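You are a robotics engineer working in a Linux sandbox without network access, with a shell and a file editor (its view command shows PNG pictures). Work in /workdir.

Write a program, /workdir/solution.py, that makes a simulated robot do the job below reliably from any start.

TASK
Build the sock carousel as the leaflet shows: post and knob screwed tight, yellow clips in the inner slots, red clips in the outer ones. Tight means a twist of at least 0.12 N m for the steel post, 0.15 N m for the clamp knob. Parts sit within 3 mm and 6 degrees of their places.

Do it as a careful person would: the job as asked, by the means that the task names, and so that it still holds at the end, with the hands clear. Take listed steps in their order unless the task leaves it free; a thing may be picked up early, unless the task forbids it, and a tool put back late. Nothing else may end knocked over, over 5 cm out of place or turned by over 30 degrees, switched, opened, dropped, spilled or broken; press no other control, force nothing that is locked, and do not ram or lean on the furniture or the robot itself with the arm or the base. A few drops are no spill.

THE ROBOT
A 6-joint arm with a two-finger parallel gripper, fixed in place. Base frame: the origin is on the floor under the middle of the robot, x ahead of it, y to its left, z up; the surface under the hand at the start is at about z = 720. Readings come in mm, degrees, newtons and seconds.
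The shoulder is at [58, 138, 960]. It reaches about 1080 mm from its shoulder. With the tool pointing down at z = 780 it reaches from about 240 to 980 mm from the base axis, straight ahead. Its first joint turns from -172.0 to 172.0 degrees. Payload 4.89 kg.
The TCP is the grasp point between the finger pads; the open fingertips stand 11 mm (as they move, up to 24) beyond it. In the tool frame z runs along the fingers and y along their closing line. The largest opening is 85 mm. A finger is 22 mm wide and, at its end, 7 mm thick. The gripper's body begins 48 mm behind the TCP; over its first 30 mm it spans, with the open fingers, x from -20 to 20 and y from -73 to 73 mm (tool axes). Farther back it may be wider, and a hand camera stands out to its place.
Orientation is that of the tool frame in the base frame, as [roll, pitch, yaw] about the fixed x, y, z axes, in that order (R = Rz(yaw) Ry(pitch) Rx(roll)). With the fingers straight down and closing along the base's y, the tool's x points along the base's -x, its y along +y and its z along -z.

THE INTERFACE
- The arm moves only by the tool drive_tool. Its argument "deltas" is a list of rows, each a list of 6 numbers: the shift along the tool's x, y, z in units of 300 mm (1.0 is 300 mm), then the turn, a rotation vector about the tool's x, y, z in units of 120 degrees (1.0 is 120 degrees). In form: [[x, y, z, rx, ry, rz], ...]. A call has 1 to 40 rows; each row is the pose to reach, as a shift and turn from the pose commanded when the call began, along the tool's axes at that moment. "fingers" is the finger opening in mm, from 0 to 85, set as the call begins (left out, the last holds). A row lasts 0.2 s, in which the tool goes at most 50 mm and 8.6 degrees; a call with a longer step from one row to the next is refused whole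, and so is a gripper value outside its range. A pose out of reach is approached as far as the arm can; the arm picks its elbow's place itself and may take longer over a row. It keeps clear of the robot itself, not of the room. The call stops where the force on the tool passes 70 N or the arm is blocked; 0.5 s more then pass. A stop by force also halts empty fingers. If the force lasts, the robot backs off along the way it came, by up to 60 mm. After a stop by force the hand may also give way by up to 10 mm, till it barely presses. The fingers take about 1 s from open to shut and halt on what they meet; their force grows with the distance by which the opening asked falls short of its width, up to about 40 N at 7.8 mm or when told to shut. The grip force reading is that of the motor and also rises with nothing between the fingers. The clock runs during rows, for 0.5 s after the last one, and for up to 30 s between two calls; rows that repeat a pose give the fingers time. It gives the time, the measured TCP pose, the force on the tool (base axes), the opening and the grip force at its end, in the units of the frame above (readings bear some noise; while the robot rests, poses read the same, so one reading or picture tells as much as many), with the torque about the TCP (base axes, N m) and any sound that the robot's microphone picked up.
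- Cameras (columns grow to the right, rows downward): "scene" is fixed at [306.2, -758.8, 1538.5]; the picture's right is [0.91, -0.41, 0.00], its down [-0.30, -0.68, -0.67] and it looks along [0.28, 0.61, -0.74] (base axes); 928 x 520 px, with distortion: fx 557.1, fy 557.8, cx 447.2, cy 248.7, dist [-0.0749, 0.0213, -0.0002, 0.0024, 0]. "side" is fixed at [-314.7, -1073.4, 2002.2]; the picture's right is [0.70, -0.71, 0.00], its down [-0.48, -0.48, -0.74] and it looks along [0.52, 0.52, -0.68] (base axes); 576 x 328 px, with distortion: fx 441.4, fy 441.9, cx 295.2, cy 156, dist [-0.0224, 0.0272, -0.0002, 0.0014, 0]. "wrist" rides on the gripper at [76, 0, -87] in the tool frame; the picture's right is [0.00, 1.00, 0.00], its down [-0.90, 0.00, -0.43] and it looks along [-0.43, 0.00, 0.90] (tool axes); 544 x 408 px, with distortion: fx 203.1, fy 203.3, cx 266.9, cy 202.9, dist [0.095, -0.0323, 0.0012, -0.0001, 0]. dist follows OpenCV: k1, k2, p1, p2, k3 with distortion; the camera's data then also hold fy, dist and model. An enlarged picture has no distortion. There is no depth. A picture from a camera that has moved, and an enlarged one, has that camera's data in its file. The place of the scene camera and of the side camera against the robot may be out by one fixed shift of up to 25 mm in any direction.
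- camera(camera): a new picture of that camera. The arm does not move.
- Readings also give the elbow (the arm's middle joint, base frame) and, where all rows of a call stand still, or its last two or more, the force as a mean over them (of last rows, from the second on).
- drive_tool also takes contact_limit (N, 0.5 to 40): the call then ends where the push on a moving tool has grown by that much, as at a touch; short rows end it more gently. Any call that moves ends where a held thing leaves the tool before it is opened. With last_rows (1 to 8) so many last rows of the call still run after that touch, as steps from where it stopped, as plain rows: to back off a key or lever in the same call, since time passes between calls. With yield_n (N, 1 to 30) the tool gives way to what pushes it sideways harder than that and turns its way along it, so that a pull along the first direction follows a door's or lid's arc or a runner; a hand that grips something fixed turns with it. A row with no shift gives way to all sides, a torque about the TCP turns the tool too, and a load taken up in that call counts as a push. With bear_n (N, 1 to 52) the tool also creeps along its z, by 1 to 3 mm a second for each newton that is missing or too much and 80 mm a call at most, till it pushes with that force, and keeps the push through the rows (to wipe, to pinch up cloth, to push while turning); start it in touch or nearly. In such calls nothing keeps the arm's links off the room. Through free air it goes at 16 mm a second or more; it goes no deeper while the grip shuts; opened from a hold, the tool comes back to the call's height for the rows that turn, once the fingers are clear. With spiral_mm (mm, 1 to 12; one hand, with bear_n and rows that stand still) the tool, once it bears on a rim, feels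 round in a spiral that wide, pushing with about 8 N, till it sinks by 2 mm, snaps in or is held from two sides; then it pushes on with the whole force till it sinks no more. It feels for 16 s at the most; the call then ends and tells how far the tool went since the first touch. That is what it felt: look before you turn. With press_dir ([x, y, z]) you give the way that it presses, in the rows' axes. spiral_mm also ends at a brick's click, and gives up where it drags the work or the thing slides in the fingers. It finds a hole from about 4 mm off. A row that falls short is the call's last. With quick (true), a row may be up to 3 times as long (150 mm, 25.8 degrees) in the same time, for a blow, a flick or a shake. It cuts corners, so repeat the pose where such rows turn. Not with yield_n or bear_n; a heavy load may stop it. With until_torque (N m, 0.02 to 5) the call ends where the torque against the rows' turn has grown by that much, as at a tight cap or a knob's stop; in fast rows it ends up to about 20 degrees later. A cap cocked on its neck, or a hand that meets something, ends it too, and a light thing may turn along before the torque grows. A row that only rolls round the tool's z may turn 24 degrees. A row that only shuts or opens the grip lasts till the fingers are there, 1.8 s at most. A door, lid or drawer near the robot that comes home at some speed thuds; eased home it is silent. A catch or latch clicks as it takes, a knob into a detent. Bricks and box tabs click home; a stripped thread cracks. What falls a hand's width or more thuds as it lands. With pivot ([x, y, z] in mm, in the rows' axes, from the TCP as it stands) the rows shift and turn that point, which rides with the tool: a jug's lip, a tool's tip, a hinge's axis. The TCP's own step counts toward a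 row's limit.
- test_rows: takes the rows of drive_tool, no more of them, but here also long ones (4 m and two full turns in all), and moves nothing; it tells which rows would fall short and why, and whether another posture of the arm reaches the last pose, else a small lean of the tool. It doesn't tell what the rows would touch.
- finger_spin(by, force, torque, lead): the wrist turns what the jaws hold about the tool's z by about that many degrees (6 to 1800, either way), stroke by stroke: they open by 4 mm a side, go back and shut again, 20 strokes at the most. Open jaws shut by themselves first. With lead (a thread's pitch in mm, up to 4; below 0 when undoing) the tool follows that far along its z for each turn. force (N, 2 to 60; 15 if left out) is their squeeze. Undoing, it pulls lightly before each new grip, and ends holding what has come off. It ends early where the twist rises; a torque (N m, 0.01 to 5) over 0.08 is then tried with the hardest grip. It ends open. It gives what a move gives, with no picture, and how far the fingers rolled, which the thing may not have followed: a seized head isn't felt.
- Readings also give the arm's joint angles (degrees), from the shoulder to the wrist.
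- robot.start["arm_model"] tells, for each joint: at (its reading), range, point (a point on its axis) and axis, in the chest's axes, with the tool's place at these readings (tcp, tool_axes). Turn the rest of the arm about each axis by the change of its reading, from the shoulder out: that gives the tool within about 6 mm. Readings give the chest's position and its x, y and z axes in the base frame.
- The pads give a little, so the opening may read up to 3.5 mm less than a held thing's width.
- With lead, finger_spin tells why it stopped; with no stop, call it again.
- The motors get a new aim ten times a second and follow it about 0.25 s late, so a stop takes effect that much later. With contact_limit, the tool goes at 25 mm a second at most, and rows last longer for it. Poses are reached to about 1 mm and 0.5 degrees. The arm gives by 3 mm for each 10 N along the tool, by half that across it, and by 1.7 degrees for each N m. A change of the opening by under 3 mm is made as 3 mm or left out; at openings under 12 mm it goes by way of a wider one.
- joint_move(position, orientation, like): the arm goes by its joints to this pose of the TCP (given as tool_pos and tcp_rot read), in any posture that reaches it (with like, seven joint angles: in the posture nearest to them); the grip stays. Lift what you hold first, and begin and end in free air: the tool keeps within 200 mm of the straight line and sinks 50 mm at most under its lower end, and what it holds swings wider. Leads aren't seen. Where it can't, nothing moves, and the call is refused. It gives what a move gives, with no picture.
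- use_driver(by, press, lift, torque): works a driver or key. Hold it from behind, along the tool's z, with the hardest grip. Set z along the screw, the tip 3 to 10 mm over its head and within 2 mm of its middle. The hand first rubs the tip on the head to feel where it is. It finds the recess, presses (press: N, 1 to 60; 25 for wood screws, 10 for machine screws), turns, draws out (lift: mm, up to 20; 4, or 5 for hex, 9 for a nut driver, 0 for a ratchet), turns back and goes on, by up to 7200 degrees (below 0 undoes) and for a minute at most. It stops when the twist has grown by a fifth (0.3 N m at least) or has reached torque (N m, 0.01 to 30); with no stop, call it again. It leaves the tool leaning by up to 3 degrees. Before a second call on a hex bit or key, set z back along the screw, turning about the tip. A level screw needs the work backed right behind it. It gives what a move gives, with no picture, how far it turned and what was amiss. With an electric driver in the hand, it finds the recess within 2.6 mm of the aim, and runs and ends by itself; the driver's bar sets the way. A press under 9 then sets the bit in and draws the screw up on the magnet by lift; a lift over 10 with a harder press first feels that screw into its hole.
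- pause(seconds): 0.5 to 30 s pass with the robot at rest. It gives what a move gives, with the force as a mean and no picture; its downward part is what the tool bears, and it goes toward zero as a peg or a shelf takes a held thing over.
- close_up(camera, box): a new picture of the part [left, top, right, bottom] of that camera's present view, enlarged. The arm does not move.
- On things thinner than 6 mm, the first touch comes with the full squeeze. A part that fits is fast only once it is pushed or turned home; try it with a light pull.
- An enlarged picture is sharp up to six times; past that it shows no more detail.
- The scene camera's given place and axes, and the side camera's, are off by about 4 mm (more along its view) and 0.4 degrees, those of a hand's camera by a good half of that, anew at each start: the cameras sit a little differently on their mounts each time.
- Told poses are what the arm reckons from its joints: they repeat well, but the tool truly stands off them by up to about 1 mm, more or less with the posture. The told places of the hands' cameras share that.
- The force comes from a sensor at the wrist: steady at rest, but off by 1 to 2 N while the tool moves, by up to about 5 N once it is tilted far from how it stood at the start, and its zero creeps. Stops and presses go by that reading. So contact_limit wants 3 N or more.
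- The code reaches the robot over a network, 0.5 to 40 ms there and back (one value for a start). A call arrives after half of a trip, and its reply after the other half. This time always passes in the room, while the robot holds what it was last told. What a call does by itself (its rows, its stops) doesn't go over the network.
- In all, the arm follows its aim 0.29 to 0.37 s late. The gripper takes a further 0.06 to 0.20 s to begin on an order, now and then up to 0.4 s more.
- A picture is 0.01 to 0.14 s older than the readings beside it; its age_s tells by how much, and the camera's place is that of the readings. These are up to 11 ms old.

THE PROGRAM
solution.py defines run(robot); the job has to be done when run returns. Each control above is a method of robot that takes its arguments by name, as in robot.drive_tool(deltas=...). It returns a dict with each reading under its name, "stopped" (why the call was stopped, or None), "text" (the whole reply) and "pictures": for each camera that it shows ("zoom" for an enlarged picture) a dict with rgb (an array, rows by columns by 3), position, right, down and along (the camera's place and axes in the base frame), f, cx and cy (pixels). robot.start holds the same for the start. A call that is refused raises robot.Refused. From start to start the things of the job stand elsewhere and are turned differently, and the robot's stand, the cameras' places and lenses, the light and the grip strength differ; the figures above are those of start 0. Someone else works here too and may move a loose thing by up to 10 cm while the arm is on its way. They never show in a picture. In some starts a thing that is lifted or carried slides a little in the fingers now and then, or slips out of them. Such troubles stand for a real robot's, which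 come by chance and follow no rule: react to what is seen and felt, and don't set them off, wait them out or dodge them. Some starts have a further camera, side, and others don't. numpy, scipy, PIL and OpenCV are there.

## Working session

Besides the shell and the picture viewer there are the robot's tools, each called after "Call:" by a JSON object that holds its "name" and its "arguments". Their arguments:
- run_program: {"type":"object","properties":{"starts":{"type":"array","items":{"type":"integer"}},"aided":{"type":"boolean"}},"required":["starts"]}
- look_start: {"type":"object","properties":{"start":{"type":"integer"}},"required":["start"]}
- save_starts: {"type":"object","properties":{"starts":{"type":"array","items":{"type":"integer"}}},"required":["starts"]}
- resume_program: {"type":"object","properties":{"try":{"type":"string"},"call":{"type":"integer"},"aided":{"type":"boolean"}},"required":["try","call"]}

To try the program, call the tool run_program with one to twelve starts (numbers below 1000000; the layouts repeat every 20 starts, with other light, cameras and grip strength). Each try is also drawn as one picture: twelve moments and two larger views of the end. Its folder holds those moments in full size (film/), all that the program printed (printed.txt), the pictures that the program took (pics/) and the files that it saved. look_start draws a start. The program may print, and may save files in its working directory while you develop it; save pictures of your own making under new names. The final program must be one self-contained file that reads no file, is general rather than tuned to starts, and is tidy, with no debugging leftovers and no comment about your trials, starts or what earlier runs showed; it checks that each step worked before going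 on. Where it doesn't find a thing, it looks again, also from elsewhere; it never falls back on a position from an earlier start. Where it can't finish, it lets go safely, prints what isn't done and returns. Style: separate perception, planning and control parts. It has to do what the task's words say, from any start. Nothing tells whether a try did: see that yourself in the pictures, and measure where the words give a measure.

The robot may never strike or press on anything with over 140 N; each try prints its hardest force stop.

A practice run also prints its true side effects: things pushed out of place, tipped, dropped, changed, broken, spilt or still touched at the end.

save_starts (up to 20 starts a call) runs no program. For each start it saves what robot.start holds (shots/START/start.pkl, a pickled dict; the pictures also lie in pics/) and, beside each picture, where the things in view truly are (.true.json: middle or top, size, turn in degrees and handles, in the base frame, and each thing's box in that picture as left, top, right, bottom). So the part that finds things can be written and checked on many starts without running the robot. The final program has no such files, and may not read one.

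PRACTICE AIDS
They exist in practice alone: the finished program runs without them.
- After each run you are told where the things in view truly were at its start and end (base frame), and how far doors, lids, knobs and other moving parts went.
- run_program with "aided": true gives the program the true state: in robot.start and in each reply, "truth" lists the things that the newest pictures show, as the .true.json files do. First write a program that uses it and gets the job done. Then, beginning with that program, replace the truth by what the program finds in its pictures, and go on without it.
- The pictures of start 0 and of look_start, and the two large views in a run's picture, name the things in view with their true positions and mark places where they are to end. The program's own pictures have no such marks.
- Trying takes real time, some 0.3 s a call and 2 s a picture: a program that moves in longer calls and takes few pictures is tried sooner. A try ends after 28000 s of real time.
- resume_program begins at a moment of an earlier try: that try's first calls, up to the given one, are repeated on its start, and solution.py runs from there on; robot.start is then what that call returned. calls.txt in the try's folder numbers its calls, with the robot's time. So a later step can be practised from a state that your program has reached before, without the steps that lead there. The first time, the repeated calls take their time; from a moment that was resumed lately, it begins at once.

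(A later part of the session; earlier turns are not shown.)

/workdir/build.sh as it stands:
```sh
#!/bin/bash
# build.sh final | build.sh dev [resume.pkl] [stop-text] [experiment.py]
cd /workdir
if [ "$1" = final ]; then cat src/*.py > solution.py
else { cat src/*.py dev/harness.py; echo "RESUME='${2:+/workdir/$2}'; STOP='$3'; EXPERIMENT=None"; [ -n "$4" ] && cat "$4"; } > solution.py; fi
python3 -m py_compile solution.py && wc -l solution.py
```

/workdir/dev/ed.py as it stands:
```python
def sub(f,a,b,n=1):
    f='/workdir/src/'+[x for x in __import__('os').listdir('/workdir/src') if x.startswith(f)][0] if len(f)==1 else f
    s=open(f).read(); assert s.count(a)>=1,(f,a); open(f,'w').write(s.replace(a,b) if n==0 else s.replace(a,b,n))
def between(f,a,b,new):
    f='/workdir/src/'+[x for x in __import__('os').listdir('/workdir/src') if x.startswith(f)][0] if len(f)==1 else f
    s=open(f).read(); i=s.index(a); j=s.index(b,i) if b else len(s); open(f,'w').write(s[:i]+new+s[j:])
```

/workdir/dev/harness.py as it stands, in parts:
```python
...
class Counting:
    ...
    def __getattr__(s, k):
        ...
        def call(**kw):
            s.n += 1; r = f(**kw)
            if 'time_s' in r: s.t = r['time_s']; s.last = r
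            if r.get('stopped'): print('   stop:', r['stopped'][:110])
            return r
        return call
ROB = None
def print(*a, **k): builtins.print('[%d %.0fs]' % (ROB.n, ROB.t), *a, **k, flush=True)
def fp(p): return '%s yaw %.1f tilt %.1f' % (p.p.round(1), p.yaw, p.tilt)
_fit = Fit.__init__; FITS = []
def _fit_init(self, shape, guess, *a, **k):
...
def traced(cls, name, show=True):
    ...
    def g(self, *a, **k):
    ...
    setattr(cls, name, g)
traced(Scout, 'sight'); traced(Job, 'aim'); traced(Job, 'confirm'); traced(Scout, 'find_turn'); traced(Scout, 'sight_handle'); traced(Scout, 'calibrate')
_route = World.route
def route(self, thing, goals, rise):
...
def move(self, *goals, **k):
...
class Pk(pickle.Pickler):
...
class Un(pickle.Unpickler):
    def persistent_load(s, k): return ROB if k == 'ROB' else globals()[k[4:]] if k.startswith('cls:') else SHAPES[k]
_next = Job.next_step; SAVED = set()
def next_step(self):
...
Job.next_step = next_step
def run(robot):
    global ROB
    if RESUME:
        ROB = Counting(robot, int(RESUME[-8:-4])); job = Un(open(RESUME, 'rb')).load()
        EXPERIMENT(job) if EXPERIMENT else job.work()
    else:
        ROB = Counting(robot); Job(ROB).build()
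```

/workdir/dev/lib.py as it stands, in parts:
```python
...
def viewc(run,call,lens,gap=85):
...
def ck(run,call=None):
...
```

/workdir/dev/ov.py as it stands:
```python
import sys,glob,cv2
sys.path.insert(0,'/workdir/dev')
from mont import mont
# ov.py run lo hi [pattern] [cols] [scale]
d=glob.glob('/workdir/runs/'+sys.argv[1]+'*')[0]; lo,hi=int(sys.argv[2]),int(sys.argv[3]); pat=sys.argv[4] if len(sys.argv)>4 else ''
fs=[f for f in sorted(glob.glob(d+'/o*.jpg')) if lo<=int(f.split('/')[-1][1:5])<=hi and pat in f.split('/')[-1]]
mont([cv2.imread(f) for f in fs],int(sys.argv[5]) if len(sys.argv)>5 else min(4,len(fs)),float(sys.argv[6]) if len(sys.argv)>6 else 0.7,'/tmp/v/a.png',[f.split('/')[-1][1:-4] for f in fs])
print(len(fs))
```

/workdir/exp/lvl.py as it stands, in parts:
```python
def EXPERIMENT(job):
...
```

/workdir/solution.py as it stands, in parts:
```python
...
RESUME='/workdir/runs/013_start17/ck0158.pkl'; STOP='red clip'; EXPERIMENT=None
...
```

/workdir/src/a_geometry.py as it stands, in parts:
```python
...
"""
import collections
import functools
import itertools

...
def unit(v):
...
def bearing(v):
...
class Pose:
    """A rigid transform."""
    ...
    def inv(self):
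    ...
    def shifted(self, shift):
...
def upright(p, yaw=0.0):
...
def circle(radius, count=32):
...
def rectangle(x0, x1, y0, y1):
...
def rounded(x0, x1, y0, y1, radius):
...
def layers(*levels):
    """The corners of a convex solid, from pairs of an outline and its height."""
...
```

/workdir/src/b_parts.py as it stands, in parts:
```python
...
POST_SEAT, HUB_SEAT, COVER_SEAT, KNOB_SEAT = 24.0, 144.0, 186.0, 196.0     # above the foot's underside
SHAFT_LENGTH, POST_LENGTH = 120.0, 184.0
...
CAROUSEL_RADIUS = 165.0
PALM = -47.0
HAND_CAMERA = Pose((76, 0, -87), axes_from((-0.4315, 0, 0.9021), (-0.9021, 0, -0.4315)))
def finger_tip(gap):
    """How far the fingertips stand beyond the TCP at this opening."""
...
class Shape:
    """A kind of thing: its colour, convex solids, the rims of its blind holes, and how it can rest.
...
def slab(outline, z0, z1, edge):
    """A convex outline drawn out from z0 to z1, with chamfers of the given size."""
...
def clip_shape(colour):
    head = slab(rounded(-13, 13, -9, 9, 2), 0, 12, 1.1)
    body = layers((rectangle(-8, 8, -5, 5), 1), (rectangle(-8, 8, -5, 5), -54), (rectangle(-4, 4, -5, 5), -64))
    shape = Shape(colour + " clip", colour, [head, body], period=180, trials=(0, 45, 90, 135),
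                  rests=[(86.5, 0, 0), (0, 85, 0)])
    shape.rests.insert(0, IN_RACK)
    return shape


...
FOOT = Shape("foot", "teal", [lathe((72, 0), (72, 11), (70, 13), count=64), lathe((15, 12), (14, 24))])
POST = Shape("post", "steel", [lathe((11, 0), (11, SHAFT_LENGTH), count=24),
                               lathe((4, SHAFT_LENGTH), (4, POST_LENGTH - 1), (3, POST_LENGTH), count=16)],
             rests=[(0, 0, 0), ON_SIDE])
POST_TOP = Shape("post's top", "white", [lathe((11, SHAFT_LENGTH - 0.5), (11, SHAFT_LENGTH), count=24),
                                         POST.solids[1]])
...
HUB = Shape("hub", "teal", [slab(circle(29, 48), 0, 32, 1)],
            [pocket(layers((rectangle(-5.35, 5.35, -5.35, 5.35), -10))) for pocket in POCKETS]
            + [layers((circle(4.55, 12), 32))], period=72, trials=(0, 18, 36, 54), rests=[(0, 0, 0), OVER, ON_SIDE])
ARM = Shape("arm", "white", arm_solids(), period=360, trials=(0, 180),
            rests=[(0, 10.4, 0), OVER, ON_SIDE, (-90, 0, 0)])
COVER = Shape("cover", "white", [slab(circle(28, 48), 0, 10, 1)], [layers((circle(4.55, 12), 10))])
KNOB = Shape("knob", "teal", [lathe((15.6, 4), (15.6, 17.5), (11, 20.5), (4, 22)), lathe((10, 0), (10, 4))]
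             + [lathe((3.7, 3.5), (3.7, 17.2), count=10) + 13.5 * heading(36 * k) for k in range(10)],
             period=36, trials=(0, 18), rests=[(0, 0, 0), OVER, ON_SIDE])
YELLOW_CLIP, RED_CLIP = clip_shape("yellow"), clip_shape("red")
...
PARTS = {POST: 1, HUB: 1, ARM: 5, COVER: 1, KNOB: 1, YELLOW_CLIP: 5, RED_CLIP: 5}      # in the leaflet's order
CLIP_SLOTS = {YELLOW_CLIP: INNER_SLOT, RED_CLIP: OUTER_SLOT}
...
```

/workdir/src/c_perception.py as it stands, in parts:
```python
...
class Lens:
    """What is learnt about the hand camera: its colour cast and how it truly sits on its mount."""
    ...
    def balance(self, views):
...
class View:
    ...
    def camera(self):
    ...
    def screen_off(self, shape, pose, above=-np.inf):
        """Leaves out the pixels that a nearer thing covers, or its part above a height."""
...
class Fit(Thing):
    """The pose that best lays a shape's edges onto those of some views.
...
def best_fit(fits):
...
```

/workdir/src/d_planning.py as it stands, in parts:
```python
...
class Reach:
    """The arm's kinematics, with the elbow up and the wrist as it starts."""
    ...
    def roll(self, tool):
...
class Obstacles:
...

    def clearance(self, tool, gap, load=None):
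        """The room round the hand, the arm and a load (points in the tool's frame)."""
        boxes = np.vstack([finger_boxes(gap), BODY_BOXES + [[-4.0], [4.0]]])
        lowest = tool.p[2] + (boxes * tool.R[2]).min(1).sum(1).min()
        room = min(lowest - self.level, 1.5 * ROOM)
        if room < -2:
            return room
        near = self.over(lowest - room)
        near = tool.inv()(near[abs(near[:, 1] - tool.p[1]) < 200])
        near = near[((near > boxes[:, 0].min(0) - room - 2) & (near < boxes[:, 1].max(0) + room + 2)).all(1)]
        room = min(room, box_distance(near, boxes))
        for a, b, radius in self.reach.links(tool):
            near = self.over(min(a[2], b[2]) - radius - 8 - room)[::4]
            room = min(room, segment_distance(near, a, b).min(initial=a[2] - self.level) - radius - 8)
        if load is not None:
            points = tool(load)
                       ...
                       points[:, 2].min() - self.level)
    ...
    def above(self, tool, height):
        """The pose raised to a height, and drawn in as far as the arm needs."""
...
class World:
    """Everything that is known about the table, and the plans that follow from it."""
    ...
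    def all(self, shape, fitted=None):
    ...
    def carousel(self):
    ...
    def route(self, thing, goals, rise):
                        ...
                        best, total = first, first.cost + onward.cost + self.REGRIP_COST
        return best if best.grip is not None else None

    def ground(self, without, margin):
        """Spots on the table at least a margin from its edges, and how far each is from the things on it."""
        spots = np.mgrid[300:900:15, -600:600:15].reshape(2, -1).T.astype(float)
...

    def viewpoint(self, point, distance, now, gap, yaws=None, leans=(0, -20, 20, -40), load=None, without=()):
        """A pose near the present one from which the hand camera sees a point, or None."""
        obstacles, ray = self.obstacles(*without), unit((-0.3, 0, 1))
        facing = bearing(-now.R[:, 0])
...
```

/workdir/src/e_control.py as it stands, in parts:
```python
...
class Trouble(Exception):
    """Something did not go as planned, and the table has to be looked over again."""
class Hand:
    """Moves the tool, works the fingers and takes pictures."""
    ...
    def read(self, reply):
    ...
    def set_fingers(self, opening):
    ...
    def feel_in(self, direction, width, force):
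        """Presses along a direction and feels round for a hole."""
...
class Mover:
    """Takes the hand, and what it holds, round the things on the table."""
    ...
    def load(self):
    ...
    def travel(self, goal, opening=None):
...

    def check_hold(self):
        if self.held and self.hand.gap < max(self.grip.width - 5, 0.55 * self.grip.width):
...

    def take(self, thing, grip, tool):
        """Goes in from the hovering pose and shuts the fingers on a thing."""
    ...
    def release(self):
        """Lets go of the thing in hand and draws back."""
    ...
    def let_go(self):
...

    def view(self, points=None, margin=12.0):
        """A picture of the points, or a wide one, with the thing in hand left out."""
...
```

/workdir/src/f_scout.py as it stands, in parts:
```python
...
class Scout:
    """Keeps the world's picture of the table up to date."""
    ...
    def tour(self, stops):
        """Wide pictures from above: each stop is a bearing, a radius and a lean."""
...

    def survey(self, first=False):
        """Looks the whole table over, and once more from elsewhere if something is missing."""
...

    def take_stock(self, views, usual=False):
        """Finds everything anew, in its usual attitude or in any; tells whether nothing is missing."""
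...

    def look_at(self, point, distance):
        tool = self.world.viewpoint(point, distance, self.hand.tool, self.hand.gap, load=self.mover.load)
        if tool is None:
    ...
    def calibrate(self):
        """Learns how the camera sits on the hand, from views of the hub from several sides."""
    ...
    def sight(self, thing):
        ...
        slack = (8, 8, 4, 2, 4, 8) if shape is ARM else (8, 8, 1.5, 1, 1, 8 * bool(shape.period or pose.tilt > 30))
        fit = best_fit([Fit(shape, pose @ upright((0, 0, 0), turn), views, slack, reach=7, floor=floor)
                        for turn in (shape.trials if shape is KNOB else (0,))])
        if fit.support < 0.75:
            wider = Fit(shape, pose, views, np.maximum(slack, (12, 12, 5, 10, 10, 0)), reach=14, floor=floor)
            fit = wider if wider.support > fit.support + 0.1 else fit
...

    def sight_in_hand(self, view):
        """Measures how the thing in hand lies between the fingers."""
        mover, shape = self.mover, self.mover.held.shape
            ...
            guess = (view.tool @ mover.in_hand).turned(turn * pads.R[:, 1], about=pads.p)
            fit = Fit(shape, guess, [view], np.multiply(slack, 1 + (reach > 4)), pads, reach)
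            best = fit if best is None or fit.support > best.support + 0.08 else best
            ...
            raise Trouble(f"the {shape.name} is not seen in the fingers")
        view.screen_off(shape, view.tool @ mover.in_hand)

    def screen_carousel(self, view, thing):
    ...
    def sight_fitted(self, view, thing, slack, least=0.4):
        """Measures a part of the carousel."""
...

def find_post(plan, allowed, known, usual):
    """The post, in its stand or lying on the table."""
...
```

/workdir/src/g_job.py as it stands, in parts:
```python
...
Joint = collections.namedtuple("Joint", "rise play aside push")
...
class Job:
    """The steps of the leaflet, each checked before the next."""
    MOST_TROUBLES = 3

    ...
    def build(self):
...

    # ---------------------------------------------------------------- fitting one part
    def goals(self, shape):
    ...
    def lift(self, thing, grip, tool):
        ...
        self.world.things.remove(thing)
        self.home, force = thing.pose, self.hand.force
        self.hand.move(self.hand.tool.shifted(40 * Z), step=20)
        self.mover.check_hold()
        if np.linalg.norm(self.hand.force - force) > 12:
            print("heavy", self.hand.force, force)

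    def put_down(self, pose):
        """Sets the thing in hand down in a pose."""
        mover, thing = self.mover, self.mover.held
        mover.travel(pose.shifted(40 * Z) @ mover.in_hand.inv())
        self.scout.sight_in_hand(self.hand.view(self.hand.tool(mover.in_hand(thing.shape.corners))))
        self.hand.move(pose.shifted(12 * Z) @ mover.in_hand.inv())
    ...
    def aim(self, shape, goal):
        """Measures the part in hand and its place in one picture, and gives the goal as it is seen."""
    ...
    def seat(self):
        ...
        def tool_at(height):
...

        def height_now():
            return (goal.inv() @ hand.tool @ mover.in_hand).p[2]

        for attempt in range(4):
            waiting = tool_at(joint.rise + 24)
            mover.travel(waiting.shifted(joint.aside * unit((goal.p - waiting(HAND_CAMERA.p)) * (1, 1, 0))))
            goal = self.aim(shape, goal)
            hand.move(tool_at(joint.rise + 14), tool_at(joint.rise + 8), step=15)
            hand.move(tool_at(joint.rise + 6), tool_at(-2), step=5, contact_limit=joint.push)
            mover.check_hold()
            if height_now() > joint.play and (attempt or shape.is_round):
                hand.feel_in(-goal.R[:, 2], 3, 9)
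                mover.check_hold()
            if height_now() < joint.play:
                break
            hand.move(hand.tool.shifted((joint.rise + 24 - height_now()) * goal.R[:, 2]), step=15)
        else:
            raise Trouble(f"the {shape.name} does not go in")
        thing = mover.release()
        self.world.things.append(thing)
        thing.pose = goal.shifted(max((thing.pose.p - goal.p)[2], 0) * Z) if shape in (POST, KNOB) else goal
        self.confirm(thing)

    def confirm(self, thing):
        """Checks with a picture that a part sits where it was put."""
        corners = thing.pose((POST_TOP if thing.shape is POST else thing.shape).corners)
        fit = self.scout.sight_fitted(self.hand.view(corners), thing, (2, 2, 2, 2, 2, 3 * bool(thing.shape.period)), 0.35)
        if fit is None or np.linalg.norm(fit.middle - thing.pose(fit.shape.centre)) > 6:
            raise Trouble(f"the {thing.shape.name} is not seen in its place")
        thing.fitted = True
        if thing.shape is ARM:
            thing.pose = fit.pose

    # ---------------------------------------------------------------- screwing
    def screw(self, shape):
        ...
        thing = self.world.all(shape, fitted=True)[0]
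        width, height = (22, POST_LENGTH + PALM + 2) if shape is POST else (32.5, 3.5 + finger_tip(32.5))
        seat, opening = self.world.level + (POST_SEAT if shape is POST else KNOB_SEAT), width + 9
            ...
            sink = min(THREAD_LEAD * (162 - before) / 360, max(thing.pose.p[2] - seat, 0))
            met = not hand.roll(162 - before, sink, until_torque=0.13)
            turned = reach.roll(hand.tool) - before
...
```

View /tmp/v/a.png

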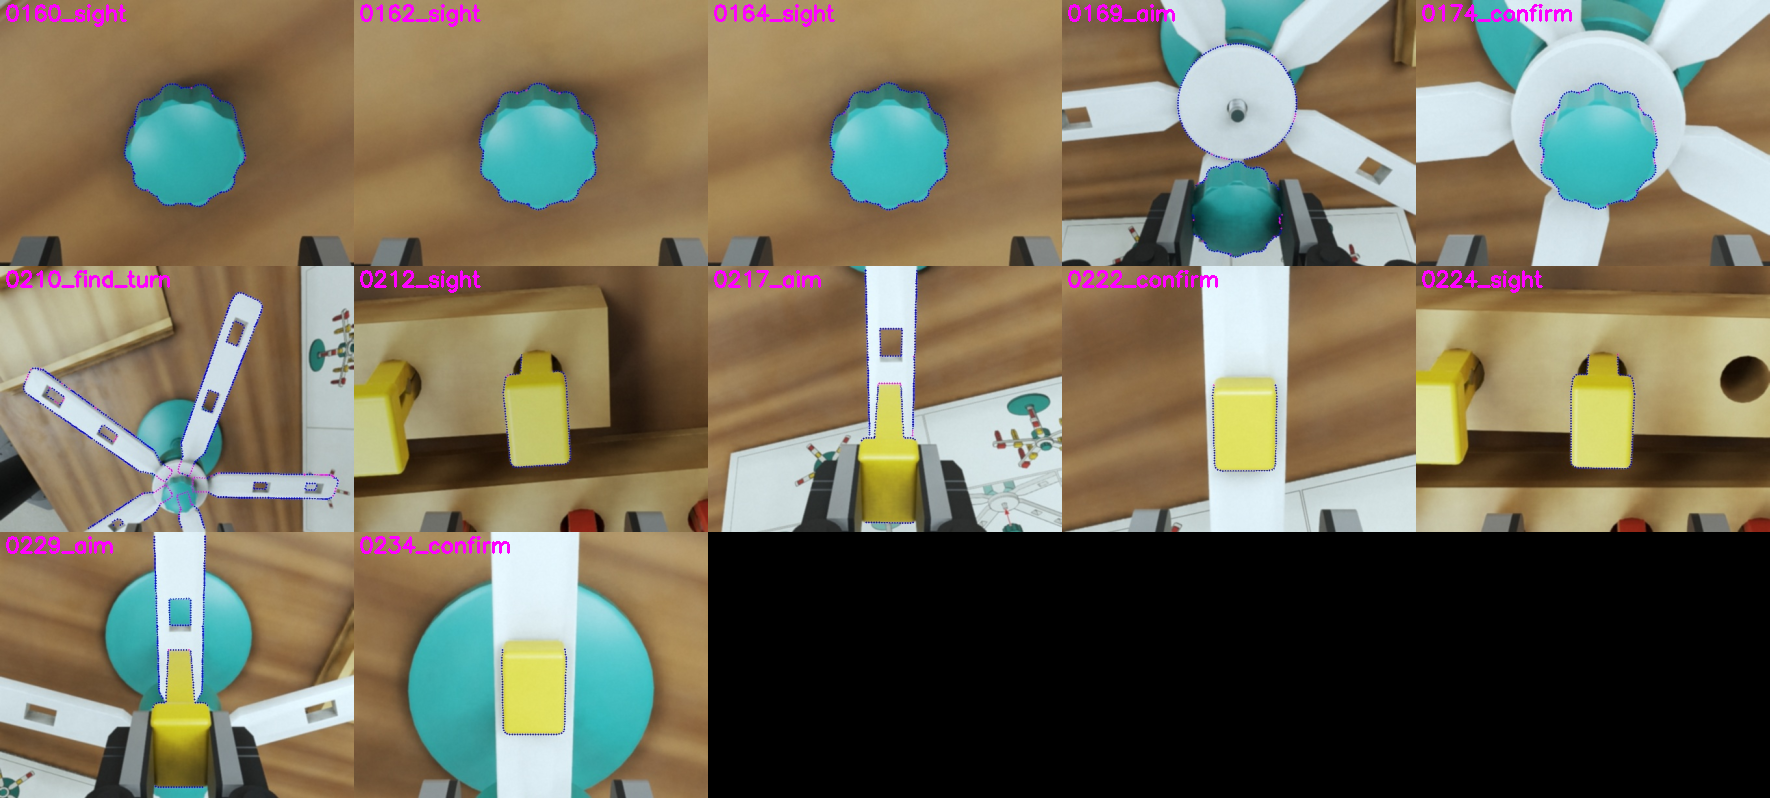

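```bash
cd /workdir && cat > /tmp/t1.py <<'E'
exec(open('/workdir/dev/lib.py').read())
job=ck('014'); lens=job.hand.lens
clips=job.world.all(YELLOW_CLIP,True)
conf=[(viewc('014',c,lens,30),t.pose) for c,t in zip((222,234,246,258,275),clips)]
j0=ck('014',210); rack=sorted(j0.world.all(YELLOW_CLIP),key=lambda t:-t.pose.p[0])
sig=[(viewc('014',c,lens,32),Pose(t.pose.p*(1,1,0)+787.7*Z,t.pose.R)) for c,t in zip((212,224,236,248,260),rack)]
def clip(a,b,r,e):
    o=rounded(-a,a,-b,b,r)
    head=slab(o,0,12,e)
    body = layers((rectangle(-8, 8, -5, 5), 1), (rectangle(-8, 8, -5, 5), -54), (rectangle(-4, 4, -5, 5), -64))
    return Shape('c','yellow',[head,body],period=180)
for p in ((13,9,2,1.1),(13,9,2,1.6),(13,9,2,2),(12.85,8.85,2,1.1),(12.8,8.85,1.5,1.1),(12.9,8.9,1.5,1.5)):
    sh=clip(*p); o=[]
    for set_,fl in ((conf,lambda g:g.p[2]-.5),(sig,lambda g:752)):
        fs=[Fit(sh,g,[v],(3,3,5,.5,.5,5),reach=5,floor=fl(g)) for v,g in set_]
        o+=[np.mean([f.moved[2] for f in fs]),np.mean([abs(f.found[0].offset).mean() for f in fs])]
    print(p,np.array(o))
E
python3 /tmp/t1.py
```

```text
(13, 9, 2, 1.1) [-2.74  0.18 -2.53  0.34]
(13, 9, 2, 1.6) [-2.17  0.23 -1.04  0.4 ]
(13, 9, 2, 2) [-1.77  0.44 -0.77  0.55]
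(12.85, 8.85, 2, 1.1) [-0.04  0.36 -0.31  0.37]
(12.8, 8.85, 1.5, 1.1) [-0.19  0.37 -0.36  0.42]
(12.9, 8.9, 1.5, 1.5) [-0.69  0.28 -0.48  0.45]
```

```bash
cd /workdir && python3 - <<'E'
exec(open('dev/ed.py').read())
sub('b',"rounded(-13, 13, -9, 9, 2), 0, 12, 1.1)","rounded(-12.9, 12.9, -8.9, 8.9, 2), 0, 12, 1.35)")
# ---- scout
between('f',"        fit = best_fit([Fit(shape, pose @ upright((0, 0, 0), turn)","        if fit.support < 0.75:\n            wider",'''        fit = Fit(shape, pose, views, slack, reach=7, floor=floor)
        if fit.support < 0.85 and shape is KNOB:
            fit = best_fit([fit, Fit(shape, pose @ upright((0, 0, 0), 18), views, slack, reach=7)])
''')
sub('f','''    def sight_in_hand(self, view):
        """Measures how the thing in hand lies between the fingers."""''','''    def sight_in_hand(self, view, floor=-np.inf):
        """Measures how the thing in hand lies between the fingers; what is below the floor is hidden."""''')
sub('f',"np.multiply(slack, 1 + (reach > 4)), pads, reach)","np.multiply(slack, 1 + (reach > 4)), pads, reach, floor)")
sub('f',"        view.screen_off(shape, view.tool @ mover.in_hand)\n","        view.screen_off(shape, view.tool @ mover.in_hand)\n")
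sub('f','''def find_post(''','''    def sits(self, thing, view):
        """The fit of a part that is seen in its place on the carousel, or None."""
        view.screen = None
        fit = self.sight_fitted(view, thing, (2, 2, 2, 2, 2, 3 * bool(thing.shape.period)), 0.35)
        return fit if fit is not None and np.linalg.norm(fit.middle - thing.pose(fit.shape.centre)) < 5 else None

    def confirm(self, thing):
        """Looks at a part on the carousel, from elsewhere too if need be; gives its fit or None."""
        marks = thing.pose((POST_TOP if thing.shape is POST else thing.shape).corners)
        for turn in (None, 70, -140):
            if turn is not None:
                yaws = bearing(-self.hand.tool.R[:, 0]) + turn + np.array([0, 40, -40, 180, 140, -140])
                self.look_at(marks.mean(0), 170, yaws)
            if (fit := self.sits(thing, self.hand.view(marks))) is not None:
                return fit
        return None

    def inspect(self):
        """Looks the carousel over from above; gives the parts that are not in their places."""
        doubtful = [thing for thing in self.world.carousel() if thing.shape in (ARM, KNOB, *CLIP_SLOTS)]
        middle = self.world.all(FOOT)[0].pose(COVER_SEAT * Z)
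        for turn in (0, 110):
            if doubtful:
                self.look_at(middle, 310, bearing(-self.hand.tool.R[:, 0]) + turn * np.array([1, -1, 0.6, -0.6, 0]))
                view = self.hand.view(middle + np.insert(circle(CAROUSEL_RADIUS, 8), 2, 0, axis=1), 0)
                doubtful = [thing for thing in doubtful if self.sits(thing, view) is None]
        return [thing for thing in doubtful if self.confirm(thing) is None]


def find_post(''')
sub('f','''else None


    def sits''','''else None

    def sits''')
sub('f','''    def look_at(self, point, distance):
        tool = self.world.viewpoint(point, distance, self.hand.tool, self.hand.gap, load=self.mover.load)''','''    def look_at(self, point, distance, yaws=None):
        tool = self.world.viewpoint(point, distance, self.hand.tool, self.hand.gap, yaws, load=self.mover.load)''')
sub('d',''', load=None, without=()):
        """A pose near the present one from which the hand camera sees a point, or None."""
        obstacles, ray = self.obstacles(*without), unit((-0.3, 0, 1))''',''', load=None):
        """A pose near the present one from which the hand camera sees a point, or None."""
        obstacles, ray = self.obstacles(), unit((-0.3, 0, 1))''')
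# ---- job
between('g','    MOST_TROUBLES','    # ---------------------------------------------------------------- fitting','''    MOST_TROUBLES = 6

    def __init__(self, robot):
        self.hand, self.world = Hand(robot, Lens()), World(Reach(robot.start))
        self.mover = Mover(self.hand, self.world)
        self.scout = Scout(self.mover)
        self.tight, self.inspected, self.home = set(), False, None

    def steps_left(self):
        """What is still to be done, as names and calls."""
        steps = [] if self.world.all(FOOT) else [("find the parts", self.scout.first_survey)]
        for shape, count in PARTS.items():
            missing = count - len(self.world.all(shape, fitted=True))
            steps += missing * [(f"fit the {shape.name}", functools.partial(self.fit_part, shape))]
            if shape in (POST, KNOB) and shape not in self.tight:
                steps.append((f"screw the {shape.name} tight", functools.partial(self.screw, shape)))
        return steps + ([] if self.inspected else [("check the carousel", self.inspect)])

    def work(self):
        """Takes the steps in turn; after a trouble it looks the table over and tries again."""
        troubles = 0
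        while self.steps_left() and troubles < self.MOST_TROUBLES:
            try:
                if troubles and self.world.all(FOOT):
                    self.recover(troubles)
                self.steps_left()[0][1]()
                troubles = 0
            except Trouble as trouble:
                troubles += 1
                print(f"Trying again, since {trouble}.")

    def recover(self, troubles):
        if self.mover.holds() and troubles > 1:
            self.put_down(self.home)
        self.scout.survey()

    def inspect(self):
        amiss = self.scout.inspect()
        for thing in amiss:
            self.world.things.remove(thing)
        if amiss:
            raise Trouble(f"a {amiss[0].shape.name} is no longer in its place")
        self.inspected = True

    def finish(self):
        """Leaves the hand empty and clear of everything, and tells how the job stands."""
        with contextlib.suppress(Trouble):
            if self.mover.holds():
                self.put_down(self.home)
        with contextlib.suppress(Trouble):
            self.mover.withdraw()
        left = collections.Counter(name for name, _ in self.steps_left())
        print("Not done: " + ", ".join(f"{name} ({count})" for name, count in left.items()) if left
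              else "The carousel is built.")

''')
sub('a',"import collections\n","import collections\nimport contextlib\n")
between('g','        for attempt in range(4):\n            waiting','    # ---------------------------------------------------------------- screwing','''        for attempt in range(4):
            waiting = tool_at(joint.rise + 24)
            mover.travel(waiting.shifted(joint.aside * unit((goal.p - waiting(HAND_CAMERA.p)) * (1, 1, 0))))
            goal = self.aim(shape, goal)
            hand.move(tool_at(joint.rise + 14), tool_at(joint.rise + 8), step=15)
            hand.move(tool_at(joint.rise + 6), tool_at(-2), step=5, contact_limit=joint.push)
            mover.check_hold()
            if joint.play < offset()[2] < joint.rise - 5:
                hand.move(hand.tool.shifted(-(offset()[2] + 3) * goal.R[:, 2]), step=3, contact_limit=10, yield_n=2)
            elif offset()[2] > joint.play and (attempt or shape.is_round):
                hand.feel_in(-goal.R[:, 2], 3, 9)
            mover.check_hold()
            if offset()[2] < joint.play:
                self.scout.sight_in_hand(mover.view_held(), goal.p[2] + joint.hidden)
                if offset()[2] < joint.play + 1.5 and np.linalg.norm(offset()[:2]) < 3:
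                    break
            hand.move(hand.tool.shifted((joint.rise + 24 - offset()[2]) * goal.R[:, 2]), step=15)
        else:
            raise Trouble(f"the {shape.name} does not go in")
        thing = mover.release()
        thing.pose = goal.shifted(max((thing.pose.p - goal.p)[2], 0) * Z) if shape in (POST, KNOB) else goal
        self.world.things.append(thing)
        fit = self.scout.confirm(thing)
        if fit is None:
            raise Trouble(f"the {shape.name} is not seen in its place")
        thing.fitted, thing.pose = True, fit.pose if shape is ARM else thing.pose

''')
sub('g','''        def height_now():
            return (goal.inv() @ hand.tool @ mover.in_hand).p[2]
''','''        def offset():
            return (goal.inv() @ hand.tool @ mover.in_hand).p
''')
between('g','Joint = ','TIGHT =','''Joint = collections.namedtuple("Joint", "rise play hidden aside push")
Joint.__doc__ = """How a part goes in: how deep, how far short of that it may come to rest, below what height it is
then hidden, how far to one side it waits while its place is looked at, and the force that ends the push."""
JOINTS = {POST: Joint(12, 8, 0, 35, 5), HUB: Joint(64, 3, -1, 38, 8), ARM: Joint(26, 3.5, -9, 20, 4),
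          COVER: Joint(22, 3.5, -1, 36, 6), KNOB: Joint(12, 10, 0, 25, 5),
          YELLOW_CLIP: Joint(64, 3, -0.5, 14, 5), RED_CLIP: Joint(64, 3, -0.5, 14, 5)}
''')
sub('g',"self.scout.sight_in_hand(self.hand.view(self.hand.tool(mover.in_hand(thing.shape.corners))))","self.scout.sight_in_hand(mover.view_held())")
sub('g',"mover, thing = self.mover, self.mover.held\n        mover.travel(pose.shifted(40","mover = self.mover\n        mover.travel(pose.shifted(40")
sub('g','''        self.home, force = thing.pose, self.hand.force
''','''        self.home = thing.pose
''')
sub('g','''        if np.linalg.norm(self.hand.force - force) > 12:
            print("heavy", self.hand.force, force)
''','')
sub('g','''def run(robot):
    Job(robot).build()''','''def run(robot):
    job = Job(robot)
    try:
        job.work()
    finally:
        job.finish()''')
sub('g',"(22, POST_LENGTH + PALM + 2) if shape is POST else (32.5, 3.5 + finger_tip(32.5))","(22, POST_LENGTH + PALM + 2) if shape is POST else (33, 3.5 + finger_tip(33))")
sub('g',"met = not hand.roll(162 - before, sink, until_torque=0.13)","met = not hand.roll(162 - before, sink, 23 if thing.pose.p[2] > seat + 3.5 else 12, until_torque=0.13)")
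# ---- control
between('e','    def check_hold(self','    def take(self','''    def holds(self):
        """Whether something is in the fingers, by their opening."""
        if self.held and self.hand.stopped:
            self.hand.set_fingers(0)
        if self.held and self.hand.gap < max(self.grip.width - 5, 0.55 * self.grip.width):
            self.held = None
        return self.held is not None

    def check_hold(self):
        thing = self.held
        if thing and not self.holds():
            raise Trouble(f"the {thing.shape.name} has left the fingers")

''')
sub('e','''    def view(self, points=None''','''    def withdraw(self):
        """Lowers what is still held onto what lies under it, lets go, and raises the hand."""
        if self.held:
            self.hand.move(self.hand.tool.shifted((self.world.level - self.hand.tool.p[2]) * Z), step=5, contact_limit=4)
            self.let_go()
        self.hand.move(self.world.obstacles().above(self.hand.tool, self.world.level + 340))

    def view_held(self):
        return self.hand.view(self.hand.tool(self.in_hand(self.held.shape.corners)))

    def view(self, points=None''')
between('f','    def survey(self','    def take_stock','''    def first_survey(self):
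        views = self.tour(self.ROUND)
        self.lens.balance(views)
        self.take_stock(views, usual=True)
        self.calibrate()
        self.survey(views)
        if not self.world.all(FOOT):
            raise Trouble("the foot is not in view")

    def survey(self, views=None):
        """Looks the whole table over, and once more from elsewhere if something is missing."""
        views = views or self.tour(self.ROUND)
        if not self.take_stock(views, usual=True) and not self.take_stock(views):
            self.take_stock(views + self.tour(self.OTHER_ROUND))

''')
# ---- harness
f='dev/harness.py'
sub(f,"def print(*a, **k): builtins.print('[%d %.0fs]' % (ROB.n, ROB.t), *a, **k, flush=True)","""def print(*a, **k):
    with open('log.txt', 'a') as f: builtins.print('[%d %.0fs]' % (ROB.n, ROB.t), *a, **k, file=f)
    if str(a[0])[:4] in ('Tryi', 'Not ', 'The ', 'SOUN'): builtins.print('[%d]' % ROB.n, *a, flush=True)""")
sub(f,"            if r.get('stopped'): print('   stop:', r['stopped'][:110])\n","""            if r.get('stopped'): print('   stop:', r['stopped'][:22] if 'as was asked' in r['stopped'] or 'amount asked' in r['stopped'] else r['stopped'][:200])
            for line in r.get('text', '').split('\\n'):
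                if any(w in line.lower() for w in ('sound', 'heard', 'thud', 'click', 'crack', 'microph')): print('SOUND', line[:120])
""")
between(f,"_next = Job.next_step",None,'''_next = Job.steps_left; SAVED = set(); LAST = [None]
def steps_left(self):
    if ROB.n not in SAVED:
        SAVED.add(ROB.n); self.hand.camera = {k: (v if k != 'rgb' else np.zeros(v.shape[:2] + (0,))) for k, v in self.hand.camera.items()}
        with open('ck%04d.pkl' % ROB.n, 'wb') as f: Pk(f).dump(self)
    r = _next(self)
    if r and (len(r) != LAST[0]): LAST[0] = len(r); print('STEP', r[0][0])
    if r and STOP and STOP in r[0][0]: return []
    return r
Job.steps_left = steps_left
_run = run
def run(robot):
    global ROB
    if RESUME:
        ROB = Counting(robot, int(RESUME[-8:-4])); job = Un(open(RESUME, 'rb')).load()
        if not hasattr(job, 'inspected'): job.inspected = False
        if EXPERIMENT: EXPERIMENT(job)
        else: job.work(); job.finish()
    else:
        ROB = Counting(robot); _run(ROB)
''')
sub(f,"traced(Job, 'confirm');","traced(Scout, 'confirm'); traced(Scout, 'inspect');")
sub(f,"_route = World.route","""_sih = Scout.sight_in_hand
def sih(self, view, *floor):
    if not floor: return _sih(self, view)
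    return Scout.seated(self, view, *floor)
Scout.seated = _sih; traced(Scout, 'seated'); Scout.sight_in_hand = sih
_route = World.route""")
E
./build.sh dev
```

```text
1915 solution.py
```

Call:
{"name": "run_program", "arguments": {"starts": [0,3,5,2]}}

```text
start 0: the program ran to its end; ended at 597 s after 293 calls; force stops 0; side effects: none; picture: runs/015_start0/film.png
truly, at the start (base frame, mm): carousel foot middle [673.0, -218.0, 738.0], turned -30.0 degrees; pocketed hub middle [440.0, -103.0, 736.0], turned -111.0 degrees; white carousel arm middle [385.0, 173.0, 726.0], turned 72.0 degrees; white carousel arm middle [481.0, 233.0, 739.0], turned -69.0 degrees; white carousel arm middle [740.0, 27.0, 726.0], turned 95.0 degrees; white carousel arm middle [615.0, 39.0, 726.0], turned 17.0 degrees; white carousel arm middle [586.0, 303.0, 730.0], turned 108.0 degrees; round hub cover middle [421.0, 17.0, 725.0], turned 33.0 degrees; yellow sock clip middle [464.0, -382.0, 764.0], turned -90.0 degrees; yellow sock clip middle [514.0, -382.0, 764.0], turned -90.0 degrees; yellow sock clip middle [564.0, -382.0, 764.0], turned -90.0 degrees; yellow sock clip middle [614.0, -382.0, 764.0], turned -90.0 degrees; yellow sock clip middle [664.0, -382.0, 764.0], turned -90.0 degrees; red sock clip middle [409.0, -458.0, 764.0], turned -91.0 degrees; red sock clip middle [459.0, -459.0, 764.0], turned -91.0 degrees; red sock clip middle [509.0, -460.0, 764.0], turned -91.0 degrees
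truly, at the end (base frame, mm): carousel foot middle [644.0, -75.0, 738.0], turned -32.0 degrees; pocketed hub middle [644.0, -75.0, 880.0], turned -111.0 degrees; white carousel arm middle [558.0, -95.0, 888.0], turned -167.0 degrees; white carousel arm middle [641.0, -164.0, 888.0], turned -92.0 degrees; white carousel arm middle [700.0, -6.0, 888.0], turned 51.0 degrees; white carousel arm middle [727.0, -107.0, 888.0], turned -21.0 degrees; white carousel arm middle [596.0, -1.0, 888.0], turned 123.0 degrees; round hub cover middle [645.0, -75.0, 911.0], turned 22.0 degrees; yellow sock clip middle [463.0, -380.0, 764.0], turned -86.0 degrees; yellow sock clip middle [513.0, -376.0, 764.0], turned -86.0 degrees; yellow sock clip middle [563.0, -373.0, 764.0], turned -86.0 degrees; yellow sock clip middle [618.0, -410.0, 749.0], turned -86.0 degrees; yellow sock clip middle [724.0, -105.0, 880.0], turned -21.0 degrees; red sock clip middle [409.0, -458.0, 764.0], turned -91.0 degrees; red sock clip middle [459.0, -459.0, 764.0], turned -91.0 degrees; red sock clip middle [509.0, -460.0, 764.0], turned -91.0 degrees
[147] SOUND heard: thud
[148] Trying again, since the arm has left the fingers.
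[261] Trying again, since the yellow clip is not seen in the fingers.
[281] Trying again, since the yellow clip is not seen in the fingers.
[282] Trying again, since the hand did not get there (None).
[283] Trying again, since the hand did not get there (None).
[285] Trying again, since the yellow clip is not seen in the fingers.
[287] Trying again, since the yellow clip is not seen in the fingers.
[293] Not done: fit the yellow clip (4), fit the red clip (5), check the carousel (1)

start 3: the program ran to its end; ended at 675 s after 340 calls; force stops 0; side effects: none; picture: runs/015_start3/film.png
truly, at the start (base frame, mm): carousel foot middle [680.0, -99.0, 738.0], turned -117.0 degrees; pocketed hub middle [590.0, 61.0, 736.0], turned -150.0 degrees; white carousel arm middle [462.0, 203.0, 726.0], turned 76.0 degrees; white carousel arm middle [566.0, 314.0, 742.0], turned 102.0 degrees; white carousel arm middle [680.0, 328.0, 735.0], turned 77.0 degrees; white carousel arm middle [761.0, 113.0, 726.0], turned 167.0 degrees; white carousel arm middle [759.0, 317.0, 736.0], turned 118.0 degrees; round hub cover middle [695.0, -247.0, 725.0], turned -11.0 degrees; yellow sock clip middle [544.0, -321.0, 764.0], turned -92.0 degrees; yellow sock clip middle [594.0, -323.0, 764.0], turned -92.0 degrees; yellow sock clip middle [644.0, -325.0, 764.0], turned -92.0 degrees; yellow sock clip middle [694.0, -326.0, 764.0], turned -92.0 degrees; yellow sock clip middle [744.0, -328.0, 764.0], turned -92.0 degrees; red sock clip middle [595.0, -412.0, 764.0], turned -89.0 degrees; red sock clip middle [645.0, -412.0, 764.0], turned -89.0 degrees; red sock clip middle [695.0, -411.0, 764.0], turned -89.0 degrees
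truly, at the end (base frame, mm): carousel foot middle [750.0, 60.0, 738.0], turned -105.0 degrees; pocketed hub middle [750.0, 60.0, 881.0], turned -158.0 degrees; white carousel arm middle [783.0, -22.0, 884.0], turned -68.0 degrees; white carousel arm middle [683.0, 2.0, 889.0], turned -140.0 degrees; white carousel arm middle [771.0, 146.0, 889.0], turned 76.0 degrees; white carousel arm middle [527.0, 80.0, 796.0], turned -59.0 degrees; white carousel arm middle [838.0, 66.0, 884.0], turned 4.0 degrees; round hub cover middle [695.0, -247.0, 725.0], turned -11.0 degrees; yellow sock clip middle [544.0, -321.0, 764.0], turned -92.0 degrees; yellow sock clip middle [594.0, -323.0, 764.0], turned -92.0 degrees; yellow sock clip middle [644.0, -325.0, 764.0], turned -92.0 degrees; yellow sock clip middle [694.0, -326.0, 764.0], turned -92.0 degrees; yellow sock clip middle [744.0, -328.0, 764.0], turned -92.0 degrees; red sock clip middle [595.0, -412.0, 764.0], turned -89.0 degrees; red sock clip middle [645.0, -412.0, 764.0], turned -89.0 degrees; red sock clip middle [695.0, -411.0, 764.0], turned -89.0 degrees
[102] Trying again, since the hub is not where it was.
[116] Trying again, since the hub is not where it was.
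[219] Trying again, since no arm can be picked up.
[243] Trying again, since no arm can be picked up.
[267] Trying again, since no arm can be picked up.
[291] Trying again, since no arm can be picked up.
[315] Trying again, since no arm can be picked up.
[339] Trying again, since no arm can be picked up.
[340] Not done: fit the arm (1), fit the cover (1), fit the knob (1), screw the knob tight (1), fit the yellow clip (5), fit the red clip (5), check the carousel (1)

start 5: the program ran to its end; ended at 861 s after 419 calls; force stops 0; side effects: none; picture: runs/015_start5/film.png
truly, at the start (base frame, mm): carousel foot middle [907.0, -211.0, 738.0], turned 127.0 degrees; pocketed hub middle [725.0, -2.0, 736.0], turned -96.0 degrees; white carousel arm middle [677.0, 151.0, 742.0], turned -80.0 degrees; white carousel arm middle [730.0, 160.0, 742.0], turned -80.0 degrees; white carousel arm middle [934.0, -21.0, 726.0], turned -162.0 degrees; white carousel arm middle [823.0, 209.0, 741.0], turned -96.0 degrees; white carousel arm middle [989.0, 218.0, 726.0], turned 47.0 degrees; round hub cover middle [986.0, -359.0, 725.0], turned -174.0 degrees; yellow sock clip middle [592.0, -356.0, 764.0], turned -94.0 degrees; yellow sock clip middle [642.0, -360.0, 764.0], turned -94.0 degrees; yellow sock clip middle [692.0, -364.0, 764.0], turned -94.0 degrees; yellow sock clip middle [742.0, -368.0, 764.0], turned -94.0 degrees; yellow sock clip middle [792.0, -372.0, 764.0], turned -94.0 degrees; red sock clip middle [594.0, -459.0, 764.0], turned -86.0 degrees; red sock clip middle [644.0, -456.0, 764.0], turned -86.0 degrees; red sock clip middle [694.0, -453.0, 764.0], turned -86.0 degrees
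truly, at the end (base frame, mm): carousel foot middle [792.0, -100.0, 738.0], turned 132.0 degrees; pocketed hub middle [792.0, -99.0, 880.0], turned -118.0 degrees; white carousel arm middle [778.0, -186.0, 888.0], turned -99.0 degrees; white carousel arm middle [856.0, -37.0, 888.0], turned 44.0 degrees; white carousel arm middle [870.0, -140.0, 888.0], turned -28.0 degrees; white carousel arm middle [753.0, -20.0, 888.0], turned 116.0 degrees; white carousel arm middle [704.0, -112.0, 888.0], turned -172.0 degrees; round hub cover middle [792.0, -100.0, 911.0], turned 166.0 degrees; yellow sock clip middle [854.0, -40.0, 880.0], turned 45.0 degrees; yellow sock clip middle [868.0, -139.0, 880.0], turned -27.0 degrees; yellow sock clip middle [778.0, -184.0, 880.0], turned -99.0 degrees; yellow sock clip middle [755.0, -23.0, 880.0], turned 117.0 degrees; yellow sock clip middle [708.0, -111.0, 880.0], turned -171.0 degrees; red sock clip middle [917.0, -164.0, 880.0], turned -27.0 degrees; red sock clip middle [893.0, -1.0, 880.0], turned 45.0 degrees; red sock clip middle [769.0, -237.0, 880.0], turned -99.0 degrees
[179] Trying again, since the foot is not where it was.
[270] Trying again, since the yellow clip is not where it was.
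[419] The carousel is built.

start 2: the program ran to its end; ended at 412 s after 133 calls; force stops 0; side effects: none; picture: runs/015_start2/film.png
truly, at the start (base frame, mm): carousel foot middle [623.0, -214.0, 738.0], turned 88.0 degrees; pocketed hub middle [472.0, -125.0, 736.0], turned -127.0 degrees; white carousel arm middle [431.0, 194.0, 753.0], turned -47.0 degrees; white carousel arm middle [829.0, 114.0, 726.0], turned 117.0 degrees; white carousel arm middle [723.0, -45.0, 726.0], turned -104.0 degrees; white carousel arm middle [594.0, 240.0, 736.0], turned 120.0 degrees; white carousel arm middle [598.0, -33.0, 726.0], turned -42.0 degrees; round hub cover middle [791.0, -243.0, 725.0], turned -123.0 degrees; yellow sock clip middle [433.0, -336.0, 764.0], turned -102.0 degrees; yellow sock clip middle [482.0, -347.0, 764.0], turned -102.0 degrees; yellow sock clip middle [531.0, -357.0, 764.0], turned -102.0 degrees; yellow sock clip middle [580.0, -367.0, 764.0], turned -102.0 degrees; yellow sock clip middle [629.0, -377.0, 764.0], turned -102.0 degrees; red sock clip middle [504.0, -450.0, 764.0], turned -92.0 degrees; red sock clip middle [554.0, -452.0, 764.0], turned -92.0 degrees; red sock clip middle [604.0, -454.0, 764.0], turned -92.0 degrees
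truly, at the end (base frame, mm): carousel foot middle [480.0, 391.0, 738.0], turned 88.0 degrees; pocketed hub middle [472.0, -125.0, 736.0], turned -127.0 degrees; white carousel arm middle [430.0, 194.0, 753.0], turned -47.0 degrees; white carousel arm middle [839.0, 136.0, 726.0], turned 121.0 degrees; white carousel arm middle [723.0, -45.0, 726.0], turned -104.0 degrees; white carousel arm middle [594.0, 257.0, 732.0], turned 126.0 degrees; white carousel arm middle [598.0, -33.0, 726.0], turned -42.0 degrees; round hub cover middle [764.0, -214.0, 725.0], turned -91.0 degrees; yellow sock clip middle [433.0, -336.0, 764.0], turned -102.0 degrees; yellow sock clip middle [482.0, -347.0, 764.0], turned -102.0 degrees; yellow sock clip middle [531.0, -357.0, 764.0], turned -102.0 degrees; yellow sock clip middle [580.0, -367.0, 764.0], turned -102.0 degrees; yellow sock clip middle [629.0, -377.0, 764.0], turned -102.0 degrees; red sock clip middle [504.0, -450.0, 764.0], turned -92.0 degrees; red sock clip middle [554.0, -452.0, 764.0], turned -92.0 degrees; red sock clip middle [604.0, -454.0, 764.0], turned -92.0 degrees
[20] Trying again, since the foot is not where it was.
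[77] Trying again, since the post does not go in.
[96] Trying again, since no post can be picked up.
[108] Trying again, since no post can be picked up.
[120] Trying again, since no post can be picked up.
[132] Trying again, since no post can be picked up.
[133] Not done: fit the post (1), screw the post tight (1), fit the hub (1), fit the arm (5), fit the cover (1), fit the knob (1), screw the knob tight (1), fit the yellow clip (5), fit the red clip (5), check the carousel (1)
```

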